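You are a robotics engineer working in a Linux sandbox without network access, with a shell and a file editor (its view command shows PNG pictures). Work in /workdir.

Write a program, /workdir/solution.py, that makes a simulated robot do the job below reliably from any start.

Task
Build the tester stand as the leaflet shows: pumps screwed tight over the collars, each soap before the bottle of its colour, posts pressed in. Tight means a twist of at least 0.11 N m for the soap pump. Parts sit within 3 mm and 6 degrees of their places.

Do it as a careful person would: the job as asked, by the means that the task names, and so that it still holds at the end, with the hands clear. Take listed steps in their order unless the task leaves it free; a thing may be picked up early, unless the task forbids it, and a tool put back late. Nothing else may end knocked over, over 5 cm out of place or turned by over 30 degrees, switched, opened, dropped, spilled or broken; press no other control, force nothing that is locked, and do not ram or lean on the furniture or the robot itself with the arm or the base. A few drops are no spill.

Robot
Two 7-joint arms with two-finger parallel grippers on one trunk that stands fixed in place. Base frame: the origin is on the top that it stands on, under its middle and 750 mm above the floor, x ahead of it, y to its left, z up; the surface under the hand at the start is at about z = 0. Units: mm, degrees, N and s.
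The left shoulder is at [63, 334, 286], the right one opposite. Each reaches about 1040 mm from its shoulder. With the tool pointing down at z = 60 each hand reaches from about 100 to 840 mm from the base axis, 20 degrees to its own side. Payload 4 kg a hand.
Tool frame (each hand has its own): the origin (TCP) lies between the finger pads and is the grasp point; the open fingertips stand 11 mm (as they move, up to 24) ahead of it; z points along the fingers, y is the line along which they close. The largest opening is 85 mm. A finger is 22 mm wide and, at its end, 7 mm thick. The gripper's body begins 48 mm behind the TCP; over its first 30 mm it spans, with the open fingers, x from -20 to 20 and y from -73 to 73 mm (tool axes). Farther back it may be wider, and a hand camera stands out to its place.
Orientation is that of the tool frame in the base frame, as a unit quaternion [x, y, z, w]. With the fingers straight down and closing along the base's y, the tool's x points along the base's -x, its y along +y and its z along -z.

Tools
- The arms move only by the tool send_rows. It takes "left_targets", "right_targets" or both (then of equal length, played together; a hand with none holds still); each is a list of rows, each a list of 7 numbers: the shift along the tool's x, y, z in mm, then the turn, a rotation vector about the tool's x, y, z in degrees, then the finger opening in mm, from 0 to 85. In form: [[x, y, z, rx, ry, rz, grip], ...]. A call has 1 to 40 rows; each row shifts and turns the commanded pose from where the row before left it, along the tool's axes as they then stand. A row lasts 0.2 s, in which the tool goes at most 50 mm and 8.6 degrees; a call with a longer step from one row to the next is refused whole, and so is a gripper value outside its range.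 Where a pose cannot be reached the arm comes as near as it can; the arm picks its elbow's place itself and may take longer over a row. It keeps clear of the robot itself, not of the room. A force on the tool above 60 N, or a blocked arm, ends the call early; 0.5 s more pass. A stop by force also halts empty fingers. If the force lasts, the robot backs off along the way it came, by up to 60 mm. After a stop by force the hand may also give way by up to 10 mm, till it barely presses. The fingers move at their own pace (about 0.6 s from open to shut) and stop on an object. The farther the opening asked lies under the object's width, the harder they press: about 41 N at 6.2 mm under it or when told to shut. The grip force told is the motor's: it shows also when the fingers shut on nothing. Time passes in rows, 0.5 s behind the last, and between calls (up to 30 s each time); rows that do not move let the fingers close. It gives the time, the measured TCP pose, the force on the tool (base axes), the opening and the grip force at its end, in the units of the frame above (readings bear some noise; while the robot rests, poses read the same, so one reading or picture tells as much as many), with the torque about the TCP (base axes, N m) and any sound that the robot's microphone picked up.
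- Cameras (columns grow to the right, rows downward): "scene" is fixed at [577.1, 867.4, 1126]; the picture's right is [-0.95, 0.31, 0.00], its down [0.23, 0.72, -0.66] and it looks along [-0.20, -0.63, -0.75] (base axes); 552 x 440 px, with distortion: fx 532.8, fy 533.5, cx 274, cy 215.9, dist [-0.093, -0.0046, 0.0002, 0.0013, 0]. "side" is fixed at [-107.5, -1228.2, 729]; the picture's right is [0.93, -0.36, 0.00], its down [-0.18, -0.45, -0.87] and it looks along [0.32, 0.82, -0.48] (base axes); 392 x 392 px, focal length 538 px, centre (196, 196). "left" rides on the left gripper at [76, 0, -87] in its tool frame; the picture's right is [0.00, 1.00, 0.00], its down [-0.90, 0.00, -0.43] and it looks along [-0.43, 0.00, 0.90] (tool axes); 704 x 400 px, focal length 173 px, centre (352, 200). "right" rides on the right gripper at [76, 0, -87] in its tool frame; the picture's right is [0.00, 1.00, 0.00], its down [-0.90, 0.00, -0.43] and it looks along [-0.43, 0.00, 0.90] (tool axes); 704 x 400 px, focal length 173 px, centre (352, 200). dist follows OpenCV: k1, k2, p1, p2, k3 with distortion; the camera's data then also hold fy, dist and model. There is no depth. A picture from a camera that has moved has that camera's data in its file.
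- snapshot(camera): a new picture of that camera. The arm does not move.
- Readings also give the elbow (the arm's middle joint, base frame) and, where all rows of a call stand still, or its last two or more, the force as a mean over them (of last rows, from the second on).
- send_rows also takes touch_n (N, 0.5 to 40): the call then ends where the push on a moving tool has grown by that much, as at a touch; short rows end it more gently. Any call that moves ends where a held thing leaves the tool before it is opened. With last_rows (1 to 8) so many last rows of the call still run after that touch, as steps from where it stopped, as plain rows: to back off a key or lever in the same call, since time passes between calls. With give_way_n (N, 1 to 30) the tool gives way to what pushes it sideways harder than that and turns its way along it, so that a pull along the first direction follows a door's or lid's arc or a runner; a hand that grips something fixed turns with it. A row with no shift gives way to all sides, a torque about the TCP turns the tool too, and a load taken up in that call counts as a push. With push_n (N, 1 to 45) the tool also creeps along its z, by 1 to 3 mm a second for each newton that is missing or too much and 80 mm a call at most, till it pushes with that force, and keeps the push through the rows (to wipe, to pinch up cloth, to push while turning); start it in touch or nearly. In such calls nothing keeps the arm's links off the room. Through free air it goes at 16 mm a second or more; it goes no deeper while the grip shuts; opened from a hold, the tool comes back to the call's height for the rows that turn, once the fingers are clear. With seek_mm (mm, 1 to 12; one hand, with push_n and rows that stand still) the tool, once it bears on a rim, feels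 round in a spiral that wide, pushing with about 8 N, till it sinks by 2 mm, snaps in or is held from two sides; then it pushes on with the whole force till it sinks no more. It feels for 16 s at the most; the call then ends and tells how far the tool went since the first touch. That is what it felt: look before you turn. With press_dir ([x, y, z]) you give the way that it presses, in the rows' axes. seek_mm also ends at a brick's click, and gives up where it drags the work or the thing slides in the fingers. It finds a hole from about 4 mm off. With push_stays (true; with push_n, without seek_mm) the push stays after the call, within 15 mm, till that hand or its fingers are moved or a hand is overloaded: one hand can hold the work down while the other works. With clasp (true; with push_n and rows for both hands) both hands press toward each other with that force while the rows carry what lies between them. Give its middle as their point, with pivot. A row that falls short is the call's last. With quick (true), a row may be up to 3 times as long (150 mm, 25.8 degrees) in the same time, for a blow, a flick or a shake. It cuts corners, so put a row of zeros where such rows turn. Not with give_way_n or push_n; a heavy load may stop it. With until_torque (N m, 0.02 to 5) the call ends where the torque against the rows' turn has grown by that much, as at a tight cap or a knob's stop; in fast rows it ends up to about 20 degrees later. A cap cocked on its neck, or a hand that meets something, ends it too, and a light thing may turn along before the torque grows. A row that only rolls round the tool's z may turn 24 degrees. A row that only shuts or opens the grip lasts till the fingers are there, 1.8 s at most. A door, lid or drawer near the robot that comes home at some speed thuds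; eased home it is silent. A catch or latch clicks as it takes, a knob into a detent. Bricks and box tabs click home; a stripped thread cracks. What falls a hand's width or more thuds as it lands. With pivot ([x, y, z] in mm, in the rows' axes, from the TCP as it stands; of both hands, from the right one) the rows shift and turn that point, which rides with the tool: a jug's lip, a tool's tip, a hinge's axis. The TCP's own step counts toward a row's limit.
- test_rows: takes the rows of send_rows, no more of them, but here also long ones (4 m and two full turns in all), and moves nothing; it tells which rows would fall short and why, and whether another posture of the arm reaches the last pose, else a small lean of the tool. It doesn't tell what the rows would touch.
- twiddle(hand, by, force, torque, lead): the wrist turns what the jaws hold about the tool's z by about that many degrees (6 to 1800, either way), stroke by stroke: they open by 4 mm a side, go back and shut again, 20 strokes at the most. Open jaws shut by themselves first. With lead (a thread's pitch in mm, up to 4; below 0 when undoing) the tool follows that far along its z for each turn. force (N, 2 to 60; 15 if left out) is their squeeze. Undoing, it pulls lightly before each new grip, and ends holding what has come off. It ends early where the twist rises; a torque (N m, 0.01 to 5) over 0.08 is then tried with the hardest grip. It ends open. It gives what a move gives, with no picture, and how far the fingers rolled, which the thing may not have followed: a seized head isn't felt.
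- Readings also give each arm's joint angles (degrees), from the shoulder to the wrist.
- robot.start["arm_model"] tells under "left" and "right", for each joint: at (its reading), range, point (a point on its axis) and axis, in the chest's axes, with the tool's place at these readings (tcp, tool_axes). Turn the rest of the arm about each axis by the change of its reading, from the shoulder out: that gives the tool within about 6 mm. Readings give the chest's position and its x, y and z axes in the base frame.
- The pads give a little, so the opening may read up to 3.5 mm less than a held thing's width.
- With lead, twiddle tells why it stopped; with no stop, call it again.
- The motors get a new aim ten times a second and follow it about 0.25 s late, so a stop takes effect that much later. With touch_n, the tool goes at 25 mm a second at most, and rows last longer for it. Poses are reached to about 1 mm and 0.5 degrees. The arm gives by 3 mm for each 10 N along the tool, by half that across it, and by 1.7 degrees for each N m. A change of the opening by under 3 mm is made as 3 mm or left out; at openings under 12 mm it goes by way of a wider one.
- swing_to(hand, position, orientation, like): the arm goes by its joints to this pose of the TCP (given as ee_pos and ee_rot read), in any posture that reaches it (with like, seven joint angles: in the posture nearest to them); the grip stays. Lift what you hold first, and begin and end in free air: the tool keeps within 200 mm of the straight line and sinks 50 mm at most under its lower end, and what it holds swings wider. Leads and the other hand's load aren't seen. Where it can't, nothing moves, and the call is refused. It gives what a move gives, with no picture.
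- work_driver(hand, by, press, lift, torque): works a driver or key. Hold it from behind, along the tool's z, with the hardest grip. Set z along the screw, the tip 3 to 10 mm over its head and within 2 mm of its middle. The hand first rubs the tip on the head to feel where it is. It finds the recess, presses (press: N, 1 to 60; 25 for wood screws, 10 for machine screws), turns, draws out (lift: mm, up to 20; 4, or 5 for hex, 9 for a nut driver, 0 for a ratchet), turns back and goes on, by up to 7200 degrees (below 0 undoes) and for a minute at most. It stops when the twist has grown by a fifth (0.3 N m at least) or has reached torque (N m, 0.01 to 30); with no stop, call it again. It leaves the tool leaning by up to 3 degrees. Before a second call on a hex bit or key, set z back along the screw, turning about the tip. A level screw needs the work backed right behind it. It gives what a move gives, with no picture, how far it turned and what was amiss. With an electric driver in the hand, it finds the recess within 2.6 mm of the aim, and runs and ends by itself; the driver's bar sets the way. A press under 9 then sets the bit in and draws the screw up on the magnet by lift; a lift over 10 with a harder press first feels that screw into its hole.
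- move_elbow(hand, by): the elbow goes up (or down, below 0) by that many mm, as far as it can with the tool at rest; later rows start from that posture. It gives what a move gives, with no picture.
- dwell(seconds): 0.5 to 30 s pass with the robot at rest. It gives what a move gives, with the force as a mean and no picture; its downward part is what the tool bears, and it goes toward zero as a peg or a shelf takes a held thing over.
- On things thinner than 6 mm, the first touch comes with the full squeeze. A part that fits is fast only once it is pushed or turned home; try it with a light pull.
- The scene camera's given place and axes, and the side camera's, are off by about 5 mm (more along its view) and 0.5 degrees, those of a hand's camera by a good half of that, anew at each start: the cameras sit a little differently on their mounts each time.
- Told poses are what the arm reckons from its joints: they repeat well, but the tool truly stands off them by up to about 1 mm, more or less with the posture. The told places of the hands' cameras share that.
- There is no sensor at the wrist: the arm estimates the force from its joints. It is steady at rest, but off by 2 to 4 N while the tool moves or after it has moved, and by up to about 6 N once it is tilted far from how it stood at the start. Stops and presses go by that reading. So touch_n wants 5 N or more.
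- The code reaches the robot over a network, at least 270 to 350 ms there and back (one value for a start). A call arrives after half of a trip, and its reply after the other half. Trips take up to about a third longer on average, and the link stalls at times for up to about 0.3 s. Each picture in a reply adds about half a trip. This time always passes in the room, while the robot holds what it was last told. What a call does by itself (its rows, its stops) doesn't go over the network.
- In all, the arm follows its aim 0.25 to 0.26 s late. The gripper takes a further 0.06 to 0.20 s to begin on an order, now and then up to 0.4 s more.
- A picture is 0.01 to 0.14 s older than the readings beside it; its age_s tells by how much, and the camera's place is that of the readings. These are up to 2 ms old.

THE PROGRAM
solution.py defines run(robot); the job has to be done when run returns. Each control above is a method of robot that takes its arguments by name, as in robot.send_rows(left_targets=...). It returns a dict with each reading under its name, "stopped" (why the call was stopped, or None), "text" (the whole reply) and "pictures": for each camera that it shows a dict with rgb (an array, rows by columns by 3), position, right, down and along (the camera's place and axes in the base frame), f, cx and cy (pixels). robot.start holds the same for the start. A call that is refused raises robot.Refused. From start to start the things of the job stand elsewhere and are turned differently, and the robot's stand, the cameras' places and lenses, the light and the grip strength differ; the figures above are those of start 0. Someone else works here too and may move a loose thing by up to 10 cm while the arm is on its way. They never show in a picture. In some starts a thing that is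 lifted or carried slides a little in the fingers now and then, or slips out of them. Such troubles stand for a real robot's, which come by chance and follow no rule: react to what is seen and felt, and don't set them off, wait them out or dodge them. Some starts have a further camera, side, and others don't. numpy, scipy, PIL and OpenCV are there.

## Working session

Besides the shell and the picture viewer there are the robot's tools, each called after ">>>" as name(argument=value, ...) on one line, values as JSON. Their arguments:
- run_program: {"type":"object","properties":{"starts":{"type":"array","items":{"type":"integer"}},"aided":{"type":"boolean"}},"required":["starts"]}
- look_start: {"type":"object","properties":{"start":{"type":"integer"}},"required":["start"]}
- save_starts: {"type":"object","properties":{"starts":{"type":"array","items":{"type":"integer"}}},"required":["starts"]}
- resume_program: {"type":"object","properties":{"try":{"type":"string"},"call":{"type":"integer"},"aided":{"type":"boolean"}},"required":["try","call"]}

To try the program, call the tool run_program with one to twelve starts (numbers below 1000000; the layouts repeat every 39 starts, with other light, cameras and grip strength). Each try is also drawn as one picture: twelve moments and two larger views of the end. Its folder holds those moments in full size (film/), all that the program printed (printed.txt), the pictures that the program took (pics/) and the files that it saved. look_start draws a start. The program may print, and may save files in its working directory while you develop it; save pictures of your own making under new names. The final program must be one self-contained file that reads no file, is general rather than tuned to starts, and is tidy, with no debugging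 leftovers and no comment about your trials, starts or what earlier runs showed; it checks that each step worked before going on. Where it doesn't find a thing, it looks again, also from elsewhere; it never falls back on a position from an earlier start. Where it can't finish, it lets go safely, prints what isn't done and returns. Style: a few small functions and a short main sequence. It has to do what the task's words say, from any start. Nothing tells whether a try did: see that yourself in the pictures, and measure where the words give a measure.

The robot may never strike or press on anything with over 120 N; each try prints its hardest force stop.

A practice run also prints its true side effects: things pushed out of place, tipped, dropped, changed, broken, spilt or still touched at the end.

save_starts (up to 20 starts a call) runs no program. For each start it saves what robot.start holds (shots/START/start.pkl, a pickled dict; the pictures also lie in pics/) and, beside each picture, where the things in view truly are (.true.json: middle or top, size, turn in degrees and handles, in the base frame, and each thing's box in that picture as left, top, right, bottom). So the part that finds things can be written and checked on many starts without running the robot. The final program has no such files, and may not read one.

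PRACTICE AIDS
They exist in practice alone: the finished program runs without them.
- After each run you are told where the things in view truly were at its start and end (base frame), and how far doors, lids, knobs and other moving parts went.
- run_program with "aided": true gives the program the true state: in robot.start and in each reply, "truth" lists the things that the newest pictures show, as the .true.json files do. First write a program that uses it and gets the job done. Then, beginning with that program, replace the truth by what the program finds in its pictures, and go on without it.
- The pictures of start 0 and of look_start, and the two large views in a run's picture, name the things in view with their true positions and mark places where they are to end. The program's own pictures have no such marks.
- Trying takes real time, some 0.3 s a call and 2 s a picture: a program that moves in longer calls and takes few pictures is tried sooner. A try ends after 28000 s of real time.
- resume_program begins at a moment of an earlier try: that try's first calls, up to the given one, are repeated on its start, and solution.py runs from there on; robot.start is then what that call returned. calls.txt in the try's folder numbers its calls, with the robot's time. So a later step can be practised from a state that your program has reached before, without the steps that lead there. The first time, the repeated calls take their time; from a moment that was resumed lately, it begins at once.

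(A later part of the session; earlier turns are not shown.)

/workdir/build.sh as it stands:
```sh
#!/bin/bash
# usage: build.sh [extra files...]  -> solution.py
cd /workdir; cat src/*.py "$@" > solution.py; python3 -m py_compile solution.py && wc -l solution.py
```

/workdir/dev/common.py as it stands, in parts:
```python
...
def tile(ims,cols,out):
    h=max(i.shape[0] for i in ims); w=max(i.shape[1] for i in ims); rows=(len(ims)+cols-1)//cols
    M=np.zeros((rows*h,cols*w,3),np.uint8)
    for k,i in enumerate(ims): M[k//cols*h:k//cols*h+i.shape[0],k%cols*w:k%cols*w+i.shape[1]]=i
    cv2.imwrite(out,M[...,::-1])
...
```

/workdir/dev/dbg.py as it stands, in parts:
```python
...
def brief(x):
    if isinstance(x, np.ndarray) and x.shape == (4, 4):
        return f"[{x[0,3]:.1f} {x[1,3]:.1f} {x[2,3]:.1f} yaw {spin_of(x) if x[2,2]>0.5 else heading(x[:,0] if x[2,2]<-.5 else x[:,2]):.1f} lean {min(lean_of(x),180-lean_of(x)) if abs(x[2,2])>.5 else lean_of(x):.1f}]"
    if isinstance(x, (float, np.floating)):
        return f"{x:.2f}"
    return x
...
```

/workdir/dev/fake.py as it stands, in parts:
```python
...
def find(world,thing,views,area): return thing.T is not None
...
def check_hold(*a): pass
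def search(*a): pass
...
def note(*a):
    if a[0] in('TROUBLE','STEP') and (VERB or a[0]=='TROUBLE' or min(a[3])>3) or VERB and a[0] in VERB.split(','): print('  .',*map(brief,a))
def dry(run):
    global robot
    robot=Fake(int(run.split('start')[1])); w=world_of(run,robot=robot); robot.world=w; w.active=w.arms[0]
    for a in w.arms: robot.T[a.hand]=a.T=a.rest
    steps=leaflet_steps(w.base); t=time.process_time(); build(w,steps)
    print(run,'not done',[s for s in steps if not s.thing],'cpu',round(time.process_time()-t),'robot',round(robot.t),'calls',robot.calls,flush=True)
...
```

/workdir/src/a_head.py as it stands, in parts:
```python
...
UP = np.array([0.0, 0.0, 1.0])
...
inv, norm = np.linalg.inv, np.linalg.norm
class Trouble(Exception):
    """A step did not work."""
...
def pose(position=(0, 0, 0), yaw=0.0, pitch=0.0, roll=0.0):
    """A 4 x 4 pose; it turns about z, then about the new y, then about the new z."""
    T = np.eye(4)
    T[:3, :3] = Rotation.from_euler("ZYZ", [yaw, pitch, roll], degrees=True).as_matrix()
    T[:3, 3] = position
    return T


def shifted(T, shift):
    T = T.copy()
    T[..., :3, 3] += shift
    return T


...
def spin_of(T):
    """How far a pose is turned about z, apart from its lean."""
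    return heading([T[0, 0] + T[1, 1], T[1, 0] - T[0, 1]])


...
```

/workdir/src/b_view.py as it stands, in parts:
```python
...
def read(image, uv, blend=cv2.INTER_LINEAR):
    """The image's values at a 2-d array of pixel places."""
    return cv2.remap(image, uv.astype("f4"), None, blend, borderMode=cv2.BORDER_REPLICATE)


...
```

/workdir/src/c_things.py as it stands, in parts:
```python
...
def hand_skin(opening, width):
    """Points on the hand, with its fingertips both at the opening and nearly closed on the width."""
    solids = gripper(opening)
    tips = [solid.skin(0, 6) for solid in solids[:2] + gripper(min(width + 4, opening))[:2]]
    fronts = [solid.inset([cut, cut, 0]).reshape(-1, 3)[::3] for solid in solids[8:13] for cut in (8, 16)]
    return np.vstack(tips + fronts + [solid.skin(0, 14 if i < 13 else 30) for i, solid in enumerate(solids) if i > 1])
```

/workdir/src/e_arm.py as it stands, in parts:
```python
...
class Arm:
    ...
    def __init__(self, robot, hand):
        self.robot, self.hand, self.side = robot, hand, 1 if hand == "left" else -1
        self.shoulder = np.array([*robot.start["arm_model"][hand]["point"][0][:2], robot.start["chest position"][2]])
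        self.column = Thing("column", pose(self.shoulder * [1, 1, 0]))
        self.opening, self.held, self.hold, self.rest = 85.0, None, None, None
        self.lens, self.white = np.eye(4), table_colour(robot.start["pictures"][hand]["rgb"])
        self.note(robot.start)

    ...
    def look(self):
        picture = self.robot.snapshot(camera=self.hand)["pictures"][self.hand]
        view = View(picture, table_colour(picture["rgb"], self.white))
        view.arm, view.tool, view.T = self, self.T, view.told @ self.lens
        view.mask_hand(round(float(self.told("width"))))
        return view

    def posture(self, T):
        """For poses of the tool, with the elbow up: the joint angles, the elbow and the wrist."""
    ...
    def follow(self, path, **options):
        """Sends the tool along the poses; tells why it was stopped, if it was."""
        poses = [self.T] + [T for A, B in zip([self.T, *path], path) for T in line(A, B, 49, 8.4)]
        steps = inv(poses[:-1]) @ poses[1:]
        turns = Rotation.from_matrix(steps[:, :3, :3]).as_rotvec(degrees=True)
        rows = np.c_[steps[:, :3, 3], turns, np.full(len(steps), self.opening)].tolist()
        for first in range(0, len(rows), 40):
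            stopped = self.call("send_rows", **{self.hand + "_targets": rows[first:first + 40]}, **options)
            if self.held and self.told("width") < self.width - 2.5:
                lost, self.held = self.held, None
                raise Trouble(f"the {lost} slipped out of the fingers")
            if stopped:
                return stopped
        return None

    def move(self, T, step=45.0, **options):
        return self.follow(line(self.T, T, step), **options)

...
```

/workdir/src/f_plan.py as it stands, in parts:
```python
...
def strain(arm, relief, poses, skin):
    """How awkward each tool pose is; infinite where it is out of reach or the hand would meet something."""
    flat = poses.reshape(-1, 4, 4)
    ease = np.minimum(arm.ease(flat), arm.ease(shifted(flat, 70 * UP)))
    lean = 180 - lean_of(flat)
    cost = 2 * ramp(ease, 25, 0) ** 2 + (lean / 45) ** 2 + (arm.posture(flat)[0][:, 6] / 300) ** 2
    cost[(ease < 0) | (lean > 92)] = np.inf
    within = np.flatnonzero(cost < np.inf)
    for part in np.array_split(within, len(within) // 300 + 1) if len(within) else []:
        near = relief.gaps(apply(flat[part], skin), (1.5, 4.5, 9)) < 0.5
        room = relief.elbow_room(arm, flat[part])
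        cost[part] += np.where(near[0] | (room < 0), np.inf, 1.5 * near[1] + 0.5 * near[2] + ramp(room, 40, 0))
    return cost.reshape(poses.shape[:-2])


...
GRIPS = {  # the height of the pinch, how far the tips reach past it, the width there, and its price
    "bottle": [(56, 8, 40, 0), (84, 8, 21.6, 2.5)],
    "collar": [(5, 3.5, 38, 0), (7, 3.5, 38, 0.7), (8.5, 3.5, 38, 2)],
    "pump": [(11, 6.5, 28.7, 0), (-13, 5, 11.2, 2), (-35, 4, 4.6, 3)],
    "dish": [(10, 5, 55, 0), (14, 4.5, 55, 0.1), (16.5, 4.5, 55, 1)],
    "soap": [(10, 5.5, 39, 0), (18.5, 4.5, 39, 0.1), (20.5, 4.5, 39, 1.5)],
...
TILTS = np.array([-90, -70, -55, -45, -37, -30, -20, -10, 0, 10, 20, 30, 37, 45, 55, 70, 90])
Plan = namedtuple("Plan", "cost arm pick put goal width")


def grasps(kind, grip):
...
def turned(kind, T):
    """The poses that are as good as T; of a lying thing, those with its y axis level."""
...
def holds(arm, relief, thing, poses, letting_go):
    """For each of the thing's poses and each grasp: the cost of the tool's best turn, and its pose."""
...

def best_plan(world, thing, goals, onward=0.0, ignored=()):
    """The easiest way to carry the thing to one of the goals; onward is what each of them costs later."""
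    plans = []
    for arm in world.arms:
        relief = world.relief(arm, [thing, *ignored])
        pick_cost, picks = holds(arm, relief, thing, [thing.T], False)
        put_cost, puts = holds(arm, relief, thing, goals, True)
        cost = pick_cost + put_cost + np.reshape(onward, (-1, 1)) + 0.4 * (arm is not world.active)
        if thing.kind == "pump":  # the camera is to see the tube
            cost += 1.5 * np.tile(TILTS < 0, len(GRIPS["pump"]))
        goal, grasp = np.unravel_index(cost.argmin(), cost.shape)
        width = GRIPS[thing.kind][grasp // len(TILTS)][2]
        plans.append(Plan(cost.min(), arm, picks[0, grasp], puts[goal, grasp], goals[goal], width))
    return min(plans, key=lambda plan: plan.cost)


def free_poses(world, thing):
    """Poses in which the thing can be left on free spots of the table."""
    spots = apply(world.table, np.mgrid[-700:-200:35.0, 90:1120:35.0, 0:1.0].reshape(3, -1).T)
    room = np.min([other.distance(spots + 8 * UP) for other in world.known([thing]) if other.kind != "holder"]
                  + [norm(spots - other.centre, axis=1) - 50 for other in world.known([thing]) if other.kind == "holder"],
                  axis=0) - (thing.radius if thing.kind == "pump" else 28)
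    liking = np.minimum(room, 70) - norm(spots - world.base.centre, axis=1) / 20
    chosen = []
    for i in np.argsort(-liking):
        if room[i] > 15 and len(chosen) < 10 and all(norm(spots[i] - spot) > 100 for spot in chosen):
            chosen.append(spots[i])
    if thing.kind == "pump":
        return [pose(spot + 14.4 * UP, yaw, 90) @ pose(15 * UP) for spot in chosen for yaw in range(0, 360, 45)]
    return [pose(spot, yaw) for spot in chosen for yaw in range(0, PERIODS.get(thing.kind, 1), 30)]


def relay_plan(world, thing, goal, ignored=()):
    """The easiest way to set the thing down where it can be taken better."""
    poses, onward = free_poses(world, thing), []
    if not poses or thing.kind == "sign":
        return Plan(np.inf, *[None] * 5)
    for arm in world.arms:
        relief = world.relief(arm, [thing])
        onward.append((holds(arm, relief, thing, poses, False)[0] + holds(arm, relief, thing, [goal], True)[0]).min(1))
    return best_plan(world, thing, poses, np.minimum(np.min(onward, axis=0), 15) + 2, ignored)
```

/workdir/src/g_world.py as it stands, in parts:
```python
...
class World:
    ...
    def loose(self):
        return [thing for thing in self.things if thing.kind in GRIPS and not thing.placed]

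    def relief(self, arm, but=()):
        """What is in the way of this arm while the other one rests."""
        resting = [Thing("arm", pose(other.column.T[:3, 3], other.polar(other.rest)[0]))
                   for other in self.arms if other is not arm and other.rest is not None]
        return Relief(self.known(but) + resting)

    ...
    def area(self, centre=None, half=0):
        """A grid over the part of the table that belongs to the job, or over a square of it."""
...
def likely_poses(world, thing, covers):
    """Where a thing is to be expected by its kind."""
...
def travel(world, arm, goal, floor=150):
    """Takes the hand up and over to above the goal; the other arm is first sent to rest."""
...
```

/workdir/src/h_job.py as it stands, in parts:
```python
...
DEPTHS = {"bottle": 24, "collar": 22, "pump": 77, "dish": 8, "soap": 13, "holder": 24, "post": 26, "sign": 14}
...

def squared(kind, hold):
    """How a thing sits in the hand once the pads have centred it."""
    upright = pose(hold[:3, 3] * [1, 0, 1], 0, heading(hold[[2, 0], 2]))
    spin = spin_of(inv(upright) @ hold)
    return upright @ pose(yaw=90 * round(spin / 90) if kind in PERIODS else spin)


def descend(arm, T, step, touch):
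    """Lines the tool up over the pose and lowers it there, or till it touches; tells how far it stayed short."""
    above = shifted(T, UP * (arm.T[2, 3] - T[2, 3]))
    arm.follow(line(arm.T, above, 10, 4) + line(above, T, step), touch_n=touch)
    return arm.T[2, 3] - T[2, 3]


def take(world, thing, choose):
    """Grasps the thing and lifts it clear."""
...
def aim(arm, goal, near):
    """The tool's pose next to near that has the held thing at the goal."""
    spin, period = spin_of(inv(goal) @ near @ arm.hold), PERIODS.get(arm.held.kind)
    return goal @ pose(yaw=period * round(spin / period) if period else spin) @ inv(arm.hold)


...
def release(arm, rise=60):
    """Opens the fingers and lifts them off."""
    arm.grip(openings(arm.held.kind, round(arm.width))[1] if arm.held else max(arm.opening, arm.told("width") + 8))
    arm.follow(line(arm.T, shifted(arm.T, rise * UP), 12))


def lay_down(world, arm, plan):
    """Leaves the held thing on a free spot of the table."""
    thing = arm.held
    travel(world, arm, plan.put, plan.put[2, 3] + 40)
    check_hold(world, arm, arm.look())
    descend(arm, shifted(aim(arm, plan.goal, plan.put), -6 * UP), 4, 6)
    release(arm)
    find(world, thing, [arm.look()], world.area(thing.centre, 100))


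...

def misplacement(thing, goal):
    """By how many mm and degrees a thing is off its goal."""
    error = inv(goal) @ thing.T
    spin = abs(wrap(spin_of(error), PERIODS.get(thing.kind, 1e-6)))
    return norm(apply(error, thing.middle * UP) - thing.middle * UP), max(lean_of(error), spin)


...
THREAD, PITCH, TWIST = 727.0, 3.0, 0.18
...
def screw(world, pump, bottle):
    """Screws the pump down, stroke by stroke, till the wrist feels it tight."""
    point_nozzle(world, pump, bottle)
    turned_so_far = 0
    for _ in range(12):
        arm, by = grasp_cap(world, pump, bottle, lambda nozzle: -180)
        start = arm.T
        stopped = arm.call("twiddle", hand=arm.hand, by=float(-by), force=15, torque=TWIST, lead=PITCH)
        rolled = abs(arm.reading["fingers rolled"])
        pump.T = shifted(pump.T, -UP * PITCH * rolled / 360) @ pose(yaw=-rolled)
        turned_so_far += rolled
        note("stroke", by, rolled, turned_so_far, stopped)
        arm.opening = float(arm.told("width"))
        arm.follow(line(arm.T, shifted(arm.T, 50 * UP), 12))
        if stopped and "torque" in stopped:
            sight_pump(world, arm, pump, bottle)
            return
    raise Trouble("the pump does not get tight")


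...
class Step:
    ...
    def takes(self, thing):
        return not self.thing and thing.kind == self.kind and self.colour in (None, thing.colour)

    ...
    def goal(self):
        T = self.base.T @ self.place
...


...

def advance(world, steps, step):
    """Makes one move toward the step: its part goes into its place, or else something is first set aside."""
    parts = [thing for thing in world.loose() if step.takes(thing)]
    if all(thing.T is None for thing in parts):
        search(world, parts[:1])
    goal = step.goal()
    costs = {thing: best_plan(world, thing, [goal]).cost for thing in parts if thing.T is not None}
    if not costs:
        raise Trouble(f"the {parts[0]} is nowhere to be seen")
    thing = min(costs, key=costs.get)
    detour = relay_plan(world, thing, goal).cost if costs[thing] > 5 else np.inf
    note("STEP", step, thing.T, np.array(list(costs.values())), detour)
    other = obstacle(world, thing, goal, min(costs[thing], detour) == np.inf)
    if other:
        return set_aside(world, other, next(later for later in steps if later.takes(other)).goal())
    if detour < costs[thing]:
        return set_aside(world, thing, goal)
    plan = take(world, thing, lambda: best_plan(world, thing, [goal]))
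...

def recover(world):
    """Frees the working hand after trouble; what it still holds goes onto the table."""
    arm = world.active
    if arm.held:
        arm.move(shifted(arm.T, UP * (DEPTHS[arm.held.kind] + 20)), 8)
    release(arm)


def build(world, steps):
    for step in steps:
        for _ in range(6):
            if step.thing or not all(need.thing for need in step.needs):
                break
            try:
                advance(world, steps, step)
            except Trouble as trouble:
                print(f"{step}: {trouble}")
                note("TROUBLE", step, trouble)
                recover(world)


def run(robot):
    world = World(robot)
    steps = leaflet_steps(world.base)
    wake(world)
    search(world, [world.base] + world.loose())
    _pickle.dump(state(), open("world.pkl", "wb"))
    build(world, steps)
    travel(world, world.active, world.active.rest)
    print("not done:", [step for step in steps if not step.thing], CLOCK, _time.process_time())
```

```bash
cd /workdir; V=stroke python3 dev/fake.py 022_start4 2>&1 | grep -v "^[a-z]* *[a-z]* at \[" | uniq | cut -c1-170 | head -30
```

```text
  . STEP yellow bottle at [-106, 19] [600.1 358.7 0.0 yaw -151.4 lean 0.0] [0.] inf
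  . STEP pink bottle at [-34, 19] [238.7 388.6 0.0 yaw -104.2 lean 0.0] [1.3] inf
  . STEP teal bottle at [38, 19] [447.2 319.3 -0.0 yaw -159.9 lean 0.0] [0.1] inf
  . STEP collar at [-106, 19] [631.3 443.2 0.0 yaw 160.6 lean 0.0] [0.1 0.2 2.4] inf
  . STEP collar at [-34, 19] [371.6 346.2 -0.0 yaw 152.4 lean 0.0] [0.2 2.4] inf
  . STEP collar at [38, 19] [205.1 305.8 0.0 yaw 70.9 lean 0.0] [2.4] inf
  . STEP pump at [-106, 19] [554.8 449.6 15.0 yaw 60.0 lean 90.4] [3.5 3.4] inf
  . stroke -180 180.00 180.00 None
  . stroke -180 180.00 360.00 None
  . stroke -180 180.00 540.00 None
  . stroke -180 180.00 720.00 None
  . TROUBLE pump at [-106, 19] no hand can turn the pump
  . STEP pump at [-106, 19] [505.8 504.3 17.8 yaw -169.7 lean 79.6] [inf inf] 6.64
  . STEP pump at [-106, 19] [468.6 347.6 8.4 yaw -90.0 lean 90.0] [inf inf] 6.46
  . STEP pump at [-34, 19] [468.6 347.6 8.4 yaw -90.0 lean 90.0] [inf inf] 4.95
  . STEP pump at [38, 19] [468.6 347.6 8.4 yaw -90.0 lean 90.0] [inf inf] 4.94
  . STEP dish at [-106, -62] [-70.0 -199.1 0.0 yaw -55.4 lean 0.0] [2.3 3.8 inf] inf
  . TROUBLE dish at [-106, -62] there is no way for the left arm
  . STEP dish at [-106, -62] [-70.0 -199.1 0.0 yaw -55.4 lean 0.0] [2.3 3.8 inf] inf
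  . TROUBLE dish at [-106, -62] there is no way for the left arm
  . STEP dish at [-106, -62] [-70.0 -199.1 0.0 yaw -55.4 lean 0.0] [2.3 3.8 inf] inf
  . TROUBLE dish at [-106, -62] there is no way for the left arm
  . STEP dish at [-106, -62] [-70.0 -199.1 0.0 yaw -55.4 lean 0.0] [2.3 3.8 inf] inf
  . TROUBLE dish at [-106, -62] there is no way for the left arm
  . STEP dish at [-106, -62] [-70.0 -199.1 0.0 yaw -55.4 lean 0.0] [2.3 3.8 inf] inf
  . TROUBLE dish at [-106, -62] there is no way for the left arm
  . STEP dish at [-106, -62] [-70.0 -199.1 0.0 yaw -55.4 lean 0.0] [2.3 3.8 inf] inf
  . TROUBLE dish at [-106, -62] there is no way for the left arm
  . STEP dish at [-34, -62] [-70.0 -199.1 0.0 yaw -55.4 lean 0.0] [2.3 4.5 inf] inf
  . TROUBLE dish at [-34, -62] there is no way for the left arm
```

```bash
cd /workdir; python3 - <<'E'
p='src/h_job.py'; s=open(p).read()
s=s.replace("        pump.T = shifted(pump.T, -UP * PITCH * rolled / 360) @ pose(yaw=-rolled)\n","        pump.T = pump.T @ pose(-UP * min(PITCH * rolled / 360, pump.T[2, 3] - 92), -rolled)\n")
open(p,'w').write(s)
p='dev/fake.py'; s=open(p).read()
s=s.replace("def dry(run):",'''_route=route
def route(arm,relief,start,goal,skin,floor):
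    r=_route(arm,relief,start,goal,skin,floor)
    if r is None:
        print('   no route',arm.hand,brief(start),brief(goal),arm.posture(start)[0],arm.posture(goal)[0])
        pickle.dump((arm.hand,[(t.kind,t.T,t.colour,t.placed) for t in robot.world.things],start,goal,skin,floor),open('/workdir/dev/noroute.pkl','wb'))
        if os.environ.get('STOP'): sys.exit()
    return r
def dry(run):''')
open(p,'w').write(s)
E
STOP=1 V=1 python3 dev/fake.py 022_start4 2>&1 | grep -v "^[a-z]* *[a-z]* at \[" | uniq | cut -c1-270 | tail -n +7 | head -20
```

```text
  . STEP pump at [-106, 19] [554.8 449.6 15.0 yaw 60.0 lean 90.4] [3.5 3.4] inf
  . STEP pump at [-34, 19] [505.8 504.3 17.8 yaw -169.7 lean 79.6] [3.5] inf
  . TROUBLE pump at [38, 19] the pump is nowhere to be seen
   out of reach [ 36.5  15.3  -0.   46.6   0.  118.  -23.3]
  . STEP dish at [-106, -62] [-70.0 -199.1 0.0 yaw -55.4 lean 0.0] [2.4 3.8 inf] inf
   no route left [372.7 99.0 530.0 yaw -13.1 lean 0.0] [-69.4 -199.2 29.3 yaw 169.6 lean 10.0] [ 36.5  15.3  -0.   46.6   0.  118.  -23.3] [ 98.1  50.   -0.   85.1 -13.9  46.2 102. ]
```

```bash
cd /workdir; python3 - <<'E'
p='src/h_job.py'; s=open(p).read()
a=s.index("def lay_down("); b=s.index("def misplacement(")
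s=s[:a]+'''def lay_down(world, arm, goals):
    """Leaves the held thing at the easiest of these goals."""
    thing = arm.held
    poses = np.array([turned(thing.kind, T) for T in goals])
    tools = poses @ inv(squared(thing.kind, arm.hold, 0))
    cost = strain(arm, world.relief(arm, [thing]), tools, hand_skin(round(arm.width) + 8, round(arm.width)))
    if cost.min() == np.inf:
        raise Trouble(f"there is no room for the {thing}")
    best = np.unravel_index(cost.argmin(), cost.shape)
    travel(world, arm, tools[best], tools[best][2, 3] + 40)
    check_hold(world, arm, arm.look())
    descend(arm, shifted(aim(arm, poses[best], tools[best]), -8 * UP), 4, 6)
    release(arm)
    find(world, thing, [arm.look()], world.area(thing.centre, 100))


def set_aside(world, thing, goal):
    plan = take(world, thing, lambda: relay_plan(world, thing, goal))
    lay_down(world, plan.arm, [plan.goal])


'''+s[b:]
s=s.replace('''def squared(kind, hold):
    """How a thing sits in the hand once the pads have centred it."""''','''def squared(kind, hold, share=1):
    """How a thing sits in the hand once the pads have centred it, with this share of its turn about its axis."""''')
s=s.replace("    spin = spin_of(inv(upright) @ hold)\n","    spin = share * spin_of(inv(upright) @ hold)\n")
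a=s.index("def recover("); b=s.index("def run(")
s=s[:a]+'''def recover(world):
    """Frees the working hand after trouble; what it still holds goes onto the table."""
    arm = world.active
    try:
        if arm.held:
            arm.move(shifted(arm.T, UP * np.clip(260 - arm.T[2, 3], 0, DEPTHS[arm.held.kind] + 20)), 8)
            lay_down(world, arm, free_poses(world, arm.held))
    except Trouble as trouble:
        print(trouble)
        if arm.held:
            descend(arm, shifted(arm.T, -UP * arm.T[2, 3]), 5, 6)
    release(arm, np.clip(260 - arm.T[2, 3], 0, 60))


def build(world, steps):
    for step in steps:
        for _ in range(6):
            if step.thing or not all(need.thing for need in step.needs) or not in_stock(world, step):
                break
            try:
                advance(world, steps, step)
            except Trouble as trouble:
                print(f"{step}: {trouble}")
                note("TROUBLE", step, trouble)
                recover(world)


'''+s[b:]
s=s.replace('''def advance(world, steps, step):''','''def in_stock(world, step):
    """The loose parts for the step whose places are known; where there is none, one is searched for."""
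    parts = [thing for thing in world.loose() if step.takes(thing)]
    if all(thing.T is None for thing in parts):
        search(world, [max(parts, key=lambda thing: thing.last is not None)])
    return [thing for thing in parts if thing.T is not None]


def advance(world, steps, step):''')
a=s.index("    parts = [thing for thing in world.loose() if step.takes(thing)]\n    if all(thing.T is None for thing in parts):\n        search(world, parts[:1])"); b=s.index("    thing = min(costs")
s=s[:a]+'''    goal = step.goal()
    costs = {thing: best_plan(world, thing, [goal]).cost for thing in in_stock(world, step)}
'''+s[b:]
s=s.replace('''        lost, self.held''','''        lost, self.held''')
open(p,'w').write(s)
p='src/e_arm.py'; s=open(p).read()
s=s.replace('''                lost, self.held = self.held, None
''','''                lost, self.held = self.held, None
                lost.last, lost.T = lost.centre, None
''')
open(p,'w').write(s)
p='src/f_plan.py'; s=open(p).read()
s=s.replace('''    """Poses in which the thing can be left on free spots of the table."""
''','''    """Poses in which the thing can be left on free spots of the table."""
    if thing.kind == "sign":
        return likely_poses(world, thing, {})
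''')
open(p,'w').write(s)
E
python3 dev/fake.py 022_start4 2>&1 | grep -v "^[a-z]* *[a-z]* at \[" | uniq | cut -c1-270 | head -20; ./build.sh dev/dbg.py
```

```text
  . STEP pump at [-106, 19] [554.8 449.6 15.0 yaw 60.0 lean 90.4] [3.5 3.4] inf
  . STEP pump at [-34, 19] [505.8 504.3 17.8 yaw -169.7 lean 79.6] [3.5] inf
   no route left [372.7 99.0 170.0 yaw -13.1 lean 0.0] [-69.4 -199.2 29.3 yaw 169.6 lean 10.0] [ 36.5  20.4  -0.  109.3   0.   50.3 -23.3] [ 98.1  50.   -0.   85.1 -13.9  46.2 102. ]
  . TROUBLE dish at [-106, -62] there is no way for the left arm
   no route left [372.7 99.0 230.0 yaw -13.1 lean 0.0] [-69.4 -199.2 29.3 yaw 169.6 lean 10.0] [ 36.5  15.6  -0.  103.2   0.   61.1 -23.3] [ 98.1  50.   -0.   85.1 -13.9  46.2 102. ]
  . TROUBLE dish at [-106, -62] there is no way for the left arm
   no route left [372.7 99.0 260.0 yaw -13.1 lean 0.0] [-69.4 -199.2 29.3 yaw 169.6 lean 10.0] [ 36.5  13.8  -0.   99.7   0.   66.5 -23.3] [ 98.1  50.   -0.   85.1 -13.9  46.2 102. ]
  . TROUBLE dish at [-106, -62] there is no way for the left arm
   no route left [372.7 99.0 260.0 yaw -13.1 lean 0.0] [-69.4 -199.2 29.3 yaw 169.6 lean 10.0] [ 36.5  13.8  -0.   99.7   0.   66.5 -23.3] [ 98.1  50.   -0.   85.1 -13.9  46.2 102. ]
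  . TROUBLE dish at [-106, -62] there is no way for the left arm
   no route left [372.7 99.0 260.0 yaw -13.1 lean 0.0] [-69.4 -199.2 29.3 yaw 169.6 lean 10.0] [ 36.5  13.8  -0.   99.7   0.   66.5 -23.3] [ 98.1  50.   -0.   85.1 -13.9  46.2 102. ]
  . TROUBLE dish at [-106, -62] there is no way for the left arm
   no route left [372.7 99.0 260.0 yaw -13.1 lean 0.0] [-69.4 -199.2 29.3 yaw 169.6 lean 10.0] [ 36.5  13.8  -0.   99.7   0.   66.5 -23.3] [ 98.1  50.   -0.   85.1 -13.9  46.2 102. ]
  . TROUBLE dish at [-106, -62] there is no way for the left arm
   no route left [372.7 99.0 260.0 yaw -13.1 lean 0.0] [-69.4 -199.2 29.3 yaw 169.6 lean 10.0] [ 36.5  13.8  -0.   99.7   0.   66.5 -23.3] [ 98.1  50.   -0.   85.1 -13.9  46.2 102. ]
  . TROUBLE dish at [-34, -62] there is no way for the left arm
   no route left [372.7 99.0 260.0 yaw -13.1 lean 0.0] [-69.4 -199.2 29.3 yaw 169.6 lean 10.0] [ 36.5  13.8  -0.   99.7   0.   66.5 -23.3] [ 98.1  50.   -0.   85.1 -13.9  46.2 102. ]
  . TROUBLE dish at [-34, -62] there is no way for the left arm
   no route left [372.7 99.0 260.0 yaw -13.1 lean 0.0] [-69.4 -199.2 29.3 yaw 169.6 lean 10.0] [ 36.5  13.8  -0.   99.7   0.   66.5 -23.3] [ 98.1  50.   -0.   85.1 -13.9  46.2 102. ]
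  . TROUBLE dish at [-34, -62] there is no way for the left arm
1461 solution.py
```

```bash
cd /workdir; python3 - <<'E'
p='src/f_plan.py'; s=open(p).read()
a=s.index("def best_plan("); b=s.index("def free_poses(")
s=s[:a]+'''def best_plan(world, thing, goals, onward=0.0, ignored=()):
    """The easiest way to carry the thing to one of the goals; onward is what each of them costs later."""
    best = NO_PLAN
    for arm in sorted(world.arms, key=lambda arm: arm is not world.active):
        relief = world.relief(arm, [thing, *ignored])
        pick_cost, picks = holds(arm, relief, thing, [thing.T], False)
        if pick_cost.min() > best.cost:
            continue
        put_cost, puts = holds(arm, relief, thing, goals, True)
        cost = pick_cost + put_cost + np.reshape(onward, (-1, 1)) + 0.4 * (arm is not world.active)
        if thing.kind == "pump":  # the camera is to see the tube
            cost += 1.5 * np.tile(TILTS < 0, len(GRIPS["pump"]))
        for goal, grasp in zip(*np.unravel_index(np.argsort(cost, None)[:5], cost.shape)):
            pick, put, width = picks[0, grasp], puts[goal, grasp], GRIPS[thing.kind][grasp // len(TILTS)][2]
            legs = (arm.T, pick), (pick, put)
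            if cost[goal, grasp] < best.cost and all(route(arm, relief, *leg, hand_skin(85, 85), 0) for leg in legs):
                best = Plan(cost[goal, grasp], arm, pick, put, goals[goal], width)
    return best


'''+s[b:]
s=s.replace('''Plan = namedtuple("Plan", "cost arm pick put goal width")
''','''Plan = namedtuple("Plan", "cost arm pick put goal width")
NO_PLAN = Plan(np.inf, *[None] * 5)
''')
s=s.replace("        return Plan(np.inf, *[None] * 5)","        return NO_PLAN")
s=s.replace('''    cost[(ease < 0) | (lean > 92)] = np.inf
''','''    cost[(ease < 0) | (lean > 92)] = np.inf
    for T in arm.mishaps:
        cost += 1.5 * (norm((flat - T)[:, :2, 3], axis=1) < 40) * (norm((flat - T)[:, :3, :3], axis=(1, 2)) < 0.6)
''')
open(p,'w').write(s)
p='src/e_arm.py'; s=open(p).read()
s=s.replace("self.opening, self.held, self.hold, self.rest = 85.0, None, None, None","self.opening, self.held, self.hold, self.rest, self.mishaps = 85.0, None, None, None, []")
open(p,'w').write(s)
p='src/h_job.py'; s=open(p).read()
s=s.replace("    arm = world.active\n    try:","    arm = world.active\n    arm.mishaps.append(arm.T)\n    try:")
open(p,'w').write(s)
E
python3 dev/fake.py 022_start4 2>&1 | grep -v "^[a-z]* *[a-z]* at \[" | uniq | cut -c1-200 | head -12; ./build.sh dev/dbg.py
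```

```text
  . STEP pump at [-106, 19] [554.8 449.6 15.0 yaw 60.0 lean 90.4] [3.5 3.4] inf
  . STEP pump at [-34, 19] [505.8 504.3 17.8 yaw -169.7 lean 79.6] [3.5] inf
   no route left [372.7 99.0 170.0 yaw -13.1 lean 0.0] [-69.4 -199.2 29.3 yaw 169.6 lean 10.0] [ 36.5  20.4  -0.  109.3   0.   50.3 -23.3] [ 98.1  50.   -0.   85.1 -13.9  46.2 102. ]
   no route left [372.7 99.0 170.0 yaw -13.1 lean 0.0] [-68.7 -198.6 32.1 yaw 19.6 lean 20.0] [ 36.5  20.4  -0.  109.3   0.   50.3 -23.3] [ 93.4  46.6  -0.   96.6 -34.7  33.6 -84.3]
   no route left [372.7 99.0 170.0 yaw -13.1 lean 0.0] [-65.8 -196.1 31.6 yaw 34.6 lean 37.0] [ 36.5  20.4  -0.  109.3   0.   50.3 -23.3] [ 86.3  47.1  -0.  111.8 -90.2  31.1 -36.6]
   no route left [372.7 99.0 170.0 yaw -13.1 lean 0.0] [-67.3 -197.2 32.2 yaw 34.6 lean 30.0] [ 36.5  20.4  -0.  109.3   0.   50.3 -23.3] [ 90.   45.4  -0.  108.2 -72.4  25.6 -58. ]
   no route left [372.7 99.0 170.0 yaw -13.1 lean 0.0] [-69.4 -199.2 31.8 yaw 169.6 lean 10.0] [ 36.5  20.4  -0.  109.3   0.   50.3 -23.3] [ 98.1  49.7  -0.   85.  -13.8  46.5 101.9]
  . STEP dish at [-106, -62] [-70.0 -199.1 0.0 yaw -55.4 lean 0.0] [3.  3.8 inf] inf
   no route left [372.7 99.0 170.0 yaw -13.1 lean 0.0] [-69.4 -199.2 29.3 yaw 169.6 lean 10.0] [ 36.5  20.4  -0.  109.3   0.   50.3 -23.3] [ 98.1  50.   -0.   85.1 -13.9  46.2 102. ]
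   no route left [372.7 99.0 170.0 yaw -13.1 lean 0.0] [-68.7 -198.6 32.1 yaw 19.6 lean 20.0] [ 36.5  20.4  -0.  109.3   0.   50.3 -23.3] [ 93.4  46.6  -0.   96.6 -34.7  33.6 -84.3]
   no route left [372.7 99.0 170.0 yaw -13.1 lean 0.0] [-65.8 -196.1 31.6 yaw 34.6 lean 37.0] [ 36.5  20.4  -0.  109.3   0.   50.3 -23.3] [ 86.3  47.1  -0.  111.8 -90.2  31.1 -36.6]
   no route left [372.7 99.0 170.0 yaw -13.1 lean 0.0] [-67.3 -197.2 32.2 yaw 34.6 lean 30.0] [ 36.5  20.4  -0.  109.3   0.   50.3 -23.3] [ 90.   45.4  -0.  108.2 -72.4  25.6 -58. ]
1469 solution.py
```

>>> run_program(starts=[0])

```text
start 0: the program ran to its end; ended at 2115 s after 810 calls; force stops 0; side effects: none; picture: runs/023_start0/film.png
truly, at the start (base frame, mm): tester stand base middle [328.0, -116.0, 18.0], turned 84.0 degrees; ginger tester bottle middle [191.0, 422.0, 46.0], turned 128.0 degrees; tester collar middle [256.0, 334.0, 5.0], turned -77.0 degrees; soap dish middle [154.0, -68.0, 9.0], turned -102.0 degrees; round ginger soap middle [284.0, -424.0, 11.0], turned 176.0 degrees; lotus tester bottle middle [326.0, 163.0, 46.0], turned -105.0 degrees; tester collar middle [149.0, 81.0, 5.0], turned 65.0 degrees; soap dish middle [336.0, -519.0, 9.0], turned -158.0 degrees; round lotus soap middle [536.0, -341.0, 11.0], turned -17.0 degrees; seaweed tester bottle middle [180.0, 147.0, 46.0], turned 87.0 degrees; tester collar middle [60.0, 194.0, 5.0], turned 10.0 degrees; soap dish middle [233.0, -349.0, 9.0], turned -27.0 degrees; round seaweed soap middle [223.0, -513.0, 11.0], turned -66.0 degrees; scent strip holder middle [421.0, -459.0, 37.0], turned 32.0 degrees; hand care sign middle [465.0, -370.0, 36.0], turned -90.0 degrees; soap pump middle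 [232.0, 266.0, 12.0], turned -37.0 degrees
truly, at the end (base frame, mm): tester stand base middle [324.0, 35.0, 18.0], turned 23.0 degrees; ginger tester bottle middle [218.0, 11.0, 58.0], turned 23.0 degrees; tester collar middle [286.0, 38.0, 87.0], turned -68.0 degrees; soap dish middle [317.0, -37.0, 21.0], turned 82.0 degrees; round ginger soap middle [248.0, -67.0, 32.0], turned 44.0 degrees; lotus tester bottle middle [285.0, 39.0, 58.0], turned 113.0 degrees; tester collar middle [218.0, 11.0, 87.0], turned -18.0 degrees; soap dish middle [249.0, -66.0, 24.0], turned 180.0 degrees; round lotus soap middle [318.0, -36.0, 28.0], turned 5.0 degrees; seaweed tester bottle middle [351.0, 67.0, 58.0], turned 113.0 degrees; tester collar middle [351.0, 68.0, 87.0], turned 22.0 degrees; soap dish middle [384.0, -8.0, 21.0], turned 175.0 degrees; round seaweed soap middle [387.0, -6.0, 28.0], turned -45.0 degrees; scent strip holder middle [420.0, 96.0, 49.0], turned -1.0 degrees; hand care sign middle [465.0, -370.0, 36.0], turned -90.0 degrees; soap pump middle [288.0, 35.0, 76.0], turned 27.0 degrees
collar at [-34, 19]: the collar does not go into its place
pump at [38, 19]: the pump does not go into its place
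pump at [38, 19]: the fingers did not get hold of the pump's cap
pump at [38, 19]: the fingers met something on their way to the pump
pump at [38, 19]: the fingers met something on their way to the pump
pump at [38, 19]: the pump is not where it was
dish at [-34, -62]: the dish does not go into its place
post at [-100, 79]: the post does not go into its place
the post slipped out of the fingers
post at [-100, 79]: the post does not sit right
post at [-100, 79]: the post does not sit right
post at [-100, 79]: the post does not sit right
post at [-100, 79]: the post does not sit right
post at [-100, 79]: the post does not sit right
post at [100, 79]: the post does not go into its place
post at [100, 79]: the post does not sit right
post at [100, 79]: the fingers met something on their way to the post
post at [100, 79]: no hand gets at the post
post at [100, 79]: the fingers met something on their way to the post
post at [100, 79]: the fingers met something on their way to the post
not done: [pump at [38, 19], post at [-100, 79], post at [100, 79], sign at [0, 79]] {'t': 2114.4, 'n': 810, 'pics': 211} 170.763532612
```

```bash
cd /workdir; cat > dev/lg.sh <<'E'
#!/bin/bash
# lg.sh run from to : log lines between call numbers
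awk -v a=$2 -v b=$3 '{n=$1; sub("#","",n); if (n+0>=a && n+0<=b) print}' runs/$1/log.txt | sed -e 's/the force on the tool changed by as much as was asked[^|]*/TOUCH/' -e "s/'press_dir': \[[^]]*\]//" -e 's/ lean 0\.[0-9]\]/]/g' -e "s/{'touch_n': \([0-9]*\)}/T\1/" -e 's/send_ *//' -e 's/ c[0-9]* / /' | cut -c1-${4:-170}
E
chmod +x dev/lg.sh; dev/lg.sh 023_start0 30 105 | grep -v "find .* None"
```

```text
  30 l [194.2 425.0 199.3 yaw 39.0 lean 20.1] w85.2 F[-0.9 -0.5  1.1] q3 19 q7 1 
  31 l look
#31 t108 find yellow bottle 0.69 [190.4 422.0 0.0 yaw 37.4] moved 0.16 1
#31 t108 plan yellow bottle [190.4 422.0 0.0 yaw 37.4] 1.74 left [194.3 424.9 69.4 yaw 37.4 lean 20.0] [301.5 -220.3 81.4 yaw -6.2 lean 20.0] 40
  32 l [194.4 424.9 153.8 yaw 37.5 lean 20.1] w85.2 F[-1.2  0.9  0.6] q3 18 q7 4 
  33 l look
#33 t111 find yellow bottle 0.62 [190.7 422.1 0.0 yaw 37.8] moved 0.33 1
#33 t111 plan yellow bottle [190.6 422.1 0.0 yaw 37.5] 1.73 left [194.5 425.0 69.4 yaw 37.5 lean 20.0] [301.5 -220.3 81.4 yaw -6.2 lean 20.0] 40
  34 l [194.5 425.0 154.0 yaw 37.4 lean 19.9] w50.3 F[-1.1  0.8  0.5] q3 18 q7 4 
  35 l T8 [194.2 425.0 69.8 yaw 37.3 lean 20.1] w50.3 F[-0.7  0.2  1.1] q3 15 q7 12 
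  36 l [194.3 425.0 69.9 yaw 37.2 lean 20.0] w40.0 F[-0.9  0.   1.1] q3 15 q7 12 
  37 l [194.8 424.8 119.5 yaw 37.1 lean 19.9] w40.0 F[-1.2 -0.5 -1. ] q3 18 q7 8 
  38 l [302.8 -220.4 134.7 yaw -6.1 lean 19.9] w40.0 F[ 1.  -0.8 -0.6] q3 -6 q7 -52 
  39 l look
#39 t130 find base 0.29 [327.9 -116.4 0.0 yaw 83.8] moved 0.96 3
#39 t130 hold yellow bottle 0.81 slid 2.66 [-1.  -0.2  1.3] [ 0.4  1.6 -0.1]
  40 l T8 [301.3 -219.2 114.3 yaw -6.1 lean 20.1] w40.0 F[-2.1 -1.4 -0.4] q3 -6 q7 -51 
  41 l look
#41 t133 find base 0.28 [328.2 -116.4 0.0 yaw 83.8] moved 1.27 3
#41 t133 hold yellow bottle 0.78 slid 2.22 [-0.7 -0.2  1. ] [ 0.3  1.5 -0.2]
  42 l T6 [301.7 -220.9 82.2 yaw -6.3 lean 20.1] w40.0 F[-0.5  1.2  0.5] q3 -6 q7 -50 stopped in row 13 (left hand): TOUCH
  43 l {'push_n': 10, } [301.8 -220.9 82.1 yaw -6.3 lean 20.1] w40.0 F[-0.7  3.6  8.1] q3 -6 q7 -50 
#43 t140 short 0.20 [ 0.4 -0.6]
  44 l [301.8 -220.8 82.1 yaw -6.3 lean 20.1] w47.3 F[-0.4  1.4  0.4] q3 -6 q7 -50 
  45 l [301.3 -220.8 137.1 yaw -6.3 lean 20.0] w47.3 F[-1.3 -1.1 -1.2] q3 -6 q7 -52 
  46 l look
#46 t143 find base 0.30 [328.2 -116.7 0.0 yaw 83.8] moved 1.24 3
#46 t143 sits yellow bottle 0.79 0.37 1.29 0.51 [-0.1 -0.5 -1.2]
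#46 t143 STEP pink bottle at [-34, 19] [325.4 162.8 0.0 yaw -15.3] [0.5] inf
  47 l [325.4 163.0 202.0 yaw -15.2] w85.2 F[-2.1  0.2  0.1] q3 -2 q7 -18 
  48 l look
#48 t150 find pink bottle 0.31 [326.4 162.9 0.0 yaw -16.6] moved 0.97 1
#48 t150 plan pink bottle [326.4 162.9 0.0 yaw -16.9] 0.44 left [326.4 162.9 70.3 yaw -16.9] [304.4 -148.2 82.3 yaw -96.2] 40
  49 l [327.2 162.7 156.7 yaw -17.1] w85.2 F[-1.7  1.7 -0.6] q3 -3 q7 -16 
  50 l look
#50 t153 find pink bottle 0.40 [326.1 162.8 0.0 yaw -14.5] moved 0.34 1
#50 t153 plan pink bottle [326.1 162.8 0.0 yaw -14.5] 0.45 left [326.1 162.8 70.3 yaw -14.5] [304.4 -148.2 82.3 yaw -96.2] 40
  51 l [327.2 162.7 157.0 yaw -17.1] w50.0 F[-1.6  1.4 -0.5] q3 -3 q7 -16 
  52 l T8 [325.9 162.3 70.6 yaw -14.4] w50.0 F[-1.   1.3  1.7] q3 -2 q7 -19 
  53 l [325.7 162.2 70.6 yaw -14.4] w40.0 F[-1.   0.9  2.2] q3 -2 q7 -19 
  54 l [326.2 162.5 120.7 yaw -14.4] w40.0 F[-0.1 -0.4 -0.4] q3 -2 q7 -18 
  55 l [302.9 -148.3 135.4 yaw -96.3] w40.0 F[-0.5  1.3 -1.4] q3 -22 q7 21 
  56 l look
#56 t169 find base 0.36 [327.9 -116.4 0.0 yaw 84.0] moved 0.97 3
#56 t169 hold pink bottle 0.57 slid 0.42 [ 0.2 -0.2  0. ] [-0.3 -0.   0. ]
  57 l T8 [304.7 -147.5 114.5 yaw -96.2] w40.0 F[ 0.   1.  -0.7] q3 -22 q7 20 
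  58 l look
#58 t172 find base 0.33 [328.1 -116.4 0.0 yaw 84.0] moved 1.15 3
#58 t172 hold pink bottle 0.66 slid 0.60 [ 0.  -0.3  0.3] [-0.3  0.2 -0. ]
  59 l T6 [305.0 -148.0 83.0 yaw -96.3] w40.0 F[-0.1  2.1  3.6] q3 -21 q7 19 
  60 l {'push_n': 10, } [305.2 -148.3 82.9 yaw -96.3] w40.0 F[-0.8  3.5  8.8] q3 -21 q7 19 
#60 t178 short 0.30 [ 0.8 -0.3]
  61 l [305.0 -148.1 82.9 yaw -96.3] w47.3 F[ 0.2  1.1 -0.2] q3 -21 q7 19 
  62 l [304.4 -148.5 137.3 yaw -96.3] w47.3 F[-0.5  2.7  0.1] q3 -22 q7 20 
  63 l look
#63 t182 find base 0.48 [327.8 -116.4 0.0 yaw 84.0] moved 0.84 1
#63 t182 sits pink bottle 0.87 0.42 0.42 0.49 [ 0.2  0.4 -0.2]
#63 t182 STEP teal bottle at [38, 19] [180.1 146.2 0.0 yaw -91.5] [0.7] inf
  64 l [117.0 562.3 339.6 yaw 75.8] w47.3 F[-0.9  1.5  0. ] q3 30 q7 -10 
  65 r move_ {'by': 44.489338567005234} [122.3 -560.7 339.1 yaw -74.7] w85.2 F[-1.6  0.2  0. ] q3 -121 q7 -27 right hand out of reach, approached as far as the arm can: r
  66 r [182.0 147.0 200.1 yaw -1.9 lean 9.9] w85.2 F[-2.7 -0.6  0. ] q3 -59 q7 -99 
  67 r look
#67 t202 find teal bottle 0.46 [180.5 146.2 0.0 yaw -93.0] moved 0.39 1
#67 t202 plan teal bottle [180.5 146.2 0.0 yaw -93.3] 0.16 right [183.0 146.1 70.1 yaw -3.3 lean 10.0] [313.1 -74.2 82.1 yaw 84.0 lean 10.0] 40
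  68 r move_ {'by': 55.54537843054868} [181.9 146.1 200.1 yaw -1.3 lean 10.0] w85.2 F[-1.7 -0.7 -0.8] q3 -18 q7 -76 
  69 r [183.2 146.2 154.9 yaw -3.3 lean 10.0] w85.2 F[-0.7  0.5  1. ] q3 -17 q7 -77 
  70 r look
#70 t207 find teal bottle 0.49 [180.8 146.4 0.0 yaw -93.2] moved 0.38 1
#70 t207 plan teal bottle [180.6 146.3 0.0 yaw -93.0] 0.15 right [183.1 146.2 70.1 yaw -3.0 lean 10.0] [313.1 -74.2 82.1 yaw 84.0 lean 10.0] 40
  71 r [183.2 146.3 155.7 yaw -3.3 lean 10.0] w50.0 F[-0.2  0.4  1.2] q3 -17 q7 -77 
  72 r T8 [182.3 146.8 69.5 yaw -3.3 lean 10.0] w50.0 F[ 0.   0.3 -0.4] q3 -16 q7 -76 
  73 r [182.4 147.0 70.0 yaw -3.3 lean 9.9] w40.0 F[-0.2  0.5 -0.4] q3 -16 q7 -76 
  74 r [183.2 145.9 119.9 yaw -3.3 lean 10.0] w40.0 F[-1.4  0.6 -1.2] q3 -16 q7 -76 
  75 r [313.9 -73.2 136.4 yaw 84.2 lean 10.1] w40.0 F[-0.6  1.4  0.4] q3 -33 q7 11 
  76 r look
#76 t223 find base 0.40 [327.3 -115.8 0.0 yaw 83.9] moved 0.83 3
#76 t223 hold teal bottle 0.56 slid 1.13 [ 0.5 -0.4 -0.1] [-0.4 -0.6  0.1]
  77 r T8 [312.5 -74.2 112.8 yaw 84.2 lean 9.6] w40.0 F[-0.5  0.6  1. ] q3 -32 q7 10 
  78 r look
#78 t226 find base 0.36 [327.4 -115.7 0.0 yaw 83.9] moved 0.13 3
#78 t226 hold teal bottle 0.55 slid 1.29 [ 0.9 -0.  -0.8] [-0.5 -0.1  0.4]
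  79 r T6 [313.1 -74.6 81.8 yaw 83.7 lean 9.8] w40.0 F[ 0.8 -1.3  0.8] q3 -29 q7 6 stopped in row 13 (right hand): TOUCH
  80 r {'push_n': 10, } [313.1 -74.6 81.8 yaw 83.7 lean 10.0] w40.0 F[ 1.4 -2.9  7.8] q3 -29 q7 6 
#80 t232 short -0.20 [ 0.5 -0.3]
  81 r [313.1 -74.6 81.8 yaw 83.7 lean 9.8] w47.3 F[ 0.1 -1.1  0.4] q3 -29 q7 6 
  82 r [312.3 -74.1 139.1 yaw 83.7 lean 9.8] w47.3 F[-1.3 -1.2  1.1] q3 -33 q7 11 
  83 r look
#83 t237 find base 0.40 [327.4 -115.7 0.0 yaw 83.9] moved 0.11 3
#83 t237 sits teal bottle 0.72 0.35 0.49 0.68 [-0.8 -0.3 -0.4]
#83 t237 STEP collar at [-106, 19] [148.8 80.5 0.0 yaw -76.2] [0.8 0.5 3.3] inf
  84 r [150.0 81.8 153.8 yaw 59.0 lean 10.2] w85.2 F[-0.4 -0.3 -0.3] q3 -29 q7 -30 
  85 r look
#85 t243 find collar 0.97 [149.3 81.4 0.0 yaw -76.3] moved 0.98 1
#85 t243 plan collar [149.3 81.4 0.0 yaw -76.4] 0.39 right [149.9 82.5 24.1 yaw 58.6 lean 10.0] [298.3 -218.2 106.1 yaw 38.9 lean 10.0] 38
  86 r [150.1 81.7 108.3 yaw 58.8 lean 10.3] w85.2 F[ 0.4  0.3 -0.4] q3 -28 q7 -32 
  87 r look
#87 t246 find collar 0.96 [150.1 81.5 0.0 yaw -76.2] moved 0.90 1
#87 t246 plan collar [149.8 81.4 0.0 yaw -75.4] 0.40 right [150.5 82.6 24.1 yaw 59.6 lean 10.0] [298.3 -218.2 106.1 yaw 38.9 lean 10.0] 38
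  88 r [150.6 82.2 108.6 yaw 58.4 lean 10.1] w47.9 F[-0.4  0.9 -1.3] q3 -27 q7 -32 
  89 r T8 [150.7 83.3 23.8 yaw 59.7 lean 9.7] w47.9 F[-1.8  0.  -0.6] q3 -24 q7 -34 
  90 r [150.5 83.6 24.6 yaw 59.8 lean 9.8] w37.6 F[-1.9 -0.8  1.8] q3 -24 q7 -34 
  91 r [150.5 83.9 74.2 yaw 59.7 lean 9.8] w37.6 F[-1.4 -0.5 -0.8] q3 -27 q7 -33 
  92 r [297.8 -218.5 157.4 yaw 38.7 lean 10.3] w37.6 F[-2.9  0.4 -1.6] q3 -21 q7 2 
  93 r look
#93 t263 find base 0.32 [328.2 -116.4 0.0 yaw 83.7] moved 1.17 3
#93 t263 hold collar 0.69 slid 0.21 [-0.1 -0.1 -0.1] [ 0.1 -0.2 -0. ]
  94 r T8 [299.1 -218.4 136.4 yaw 39.2 lean 9.7] w37.6 F[-0.8 -2.4  1.1] q3 -20 q7 1 
  95 r look
#95 t266 find base 0.24 [328.1 -115.8 0.0 yaw 83.8] moved 0.81 3
#95 t266 hold collar 0.77 slid 0.94 [-0.3 -0.4  0.3] [ 0.1 -1.1 -0. ]
  96 r T6 [299.9 -218.3 106.5 yaw 38.8 lean 9.9] w37.6 F[-1.4  0.3  0.8] q3 -19 q7 -1 stopped in row 12 (right hand): TOUCH
  97 r {'push_n': 10, } [300.0 -218.2 106.4 yaw 38.8 lean 9.9] w37.6 F[-3.3 -0.5  9. ] q3 -19 q7 -1 
#97 t272 short -0.20 [ 0.7 -0. ]
  98 r [300.2 -218.2 106.5 yaw 38.8 lean 9.9] w44.4 F[-2.1 -0.8  0.1] q3 -19 q7 -1 
  99 r [299.0 -217.8 163.6 yaw 38.8 lean 9.9] w44.9 F[-1.5 -1.1  0. ] q3 -21 q7 3 
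  100 r look
#100 t276 find base 0.31 [328.0 -116.3 0.0 yaw 83.8] moved 0.93 3
#100 t276 sits collar 0.74 0.41 0.74 0.30 [-0.4  0.2 -0.6]
#100 t276 STEP collar at [-34, 19] [254.9 333.7 0.0 yaw -74.3] [0.5 3.3] inf
  101 r [255.5 332.5 153.6 yaw -59.3 lean 9.8] w85.2 F[-1.3 -1.7  0.7] q3 2 q7 -127 
  102 r look
#102 t283 find collar 0.86 [255.6 332.9 0.0 yaw -74.3] moved 1.10 1
#102 t283 plan collar [255.6 332.9 0.0 yaw -74.3] 0.28 right [256.3 331.7 24.1 yaw -59.3 lean 10.0] [305.9 -146.6 106.1 yaw 38.9 lean 10.0] 38
  103 r [256.9 331.7 108.7 yaw -59.2 lean 10.1] w85.2 F[ 0.3 -0.9 -0.6] q3 1 q7 -125 
  104 r look
#104 t287 find collar 0.79 [255.9 333.0 0.0 yaw -75.1] moved 0.31 1
#104 t287 plan collar [255.8 332.9 0.0 yaw -75.4] 0.28 right [256.5 331.8 24.1 yaw -60.4 lean 10.0] [305.9 -146.6 106.1 yaw 38.9 lean 10.0] 38
  105 r [256.9 331.7 109.0 yaw -59.2 lean 10.1] w47.9 F[ 0.3 -1.  -0.6] q3 1 q7 -125 
```

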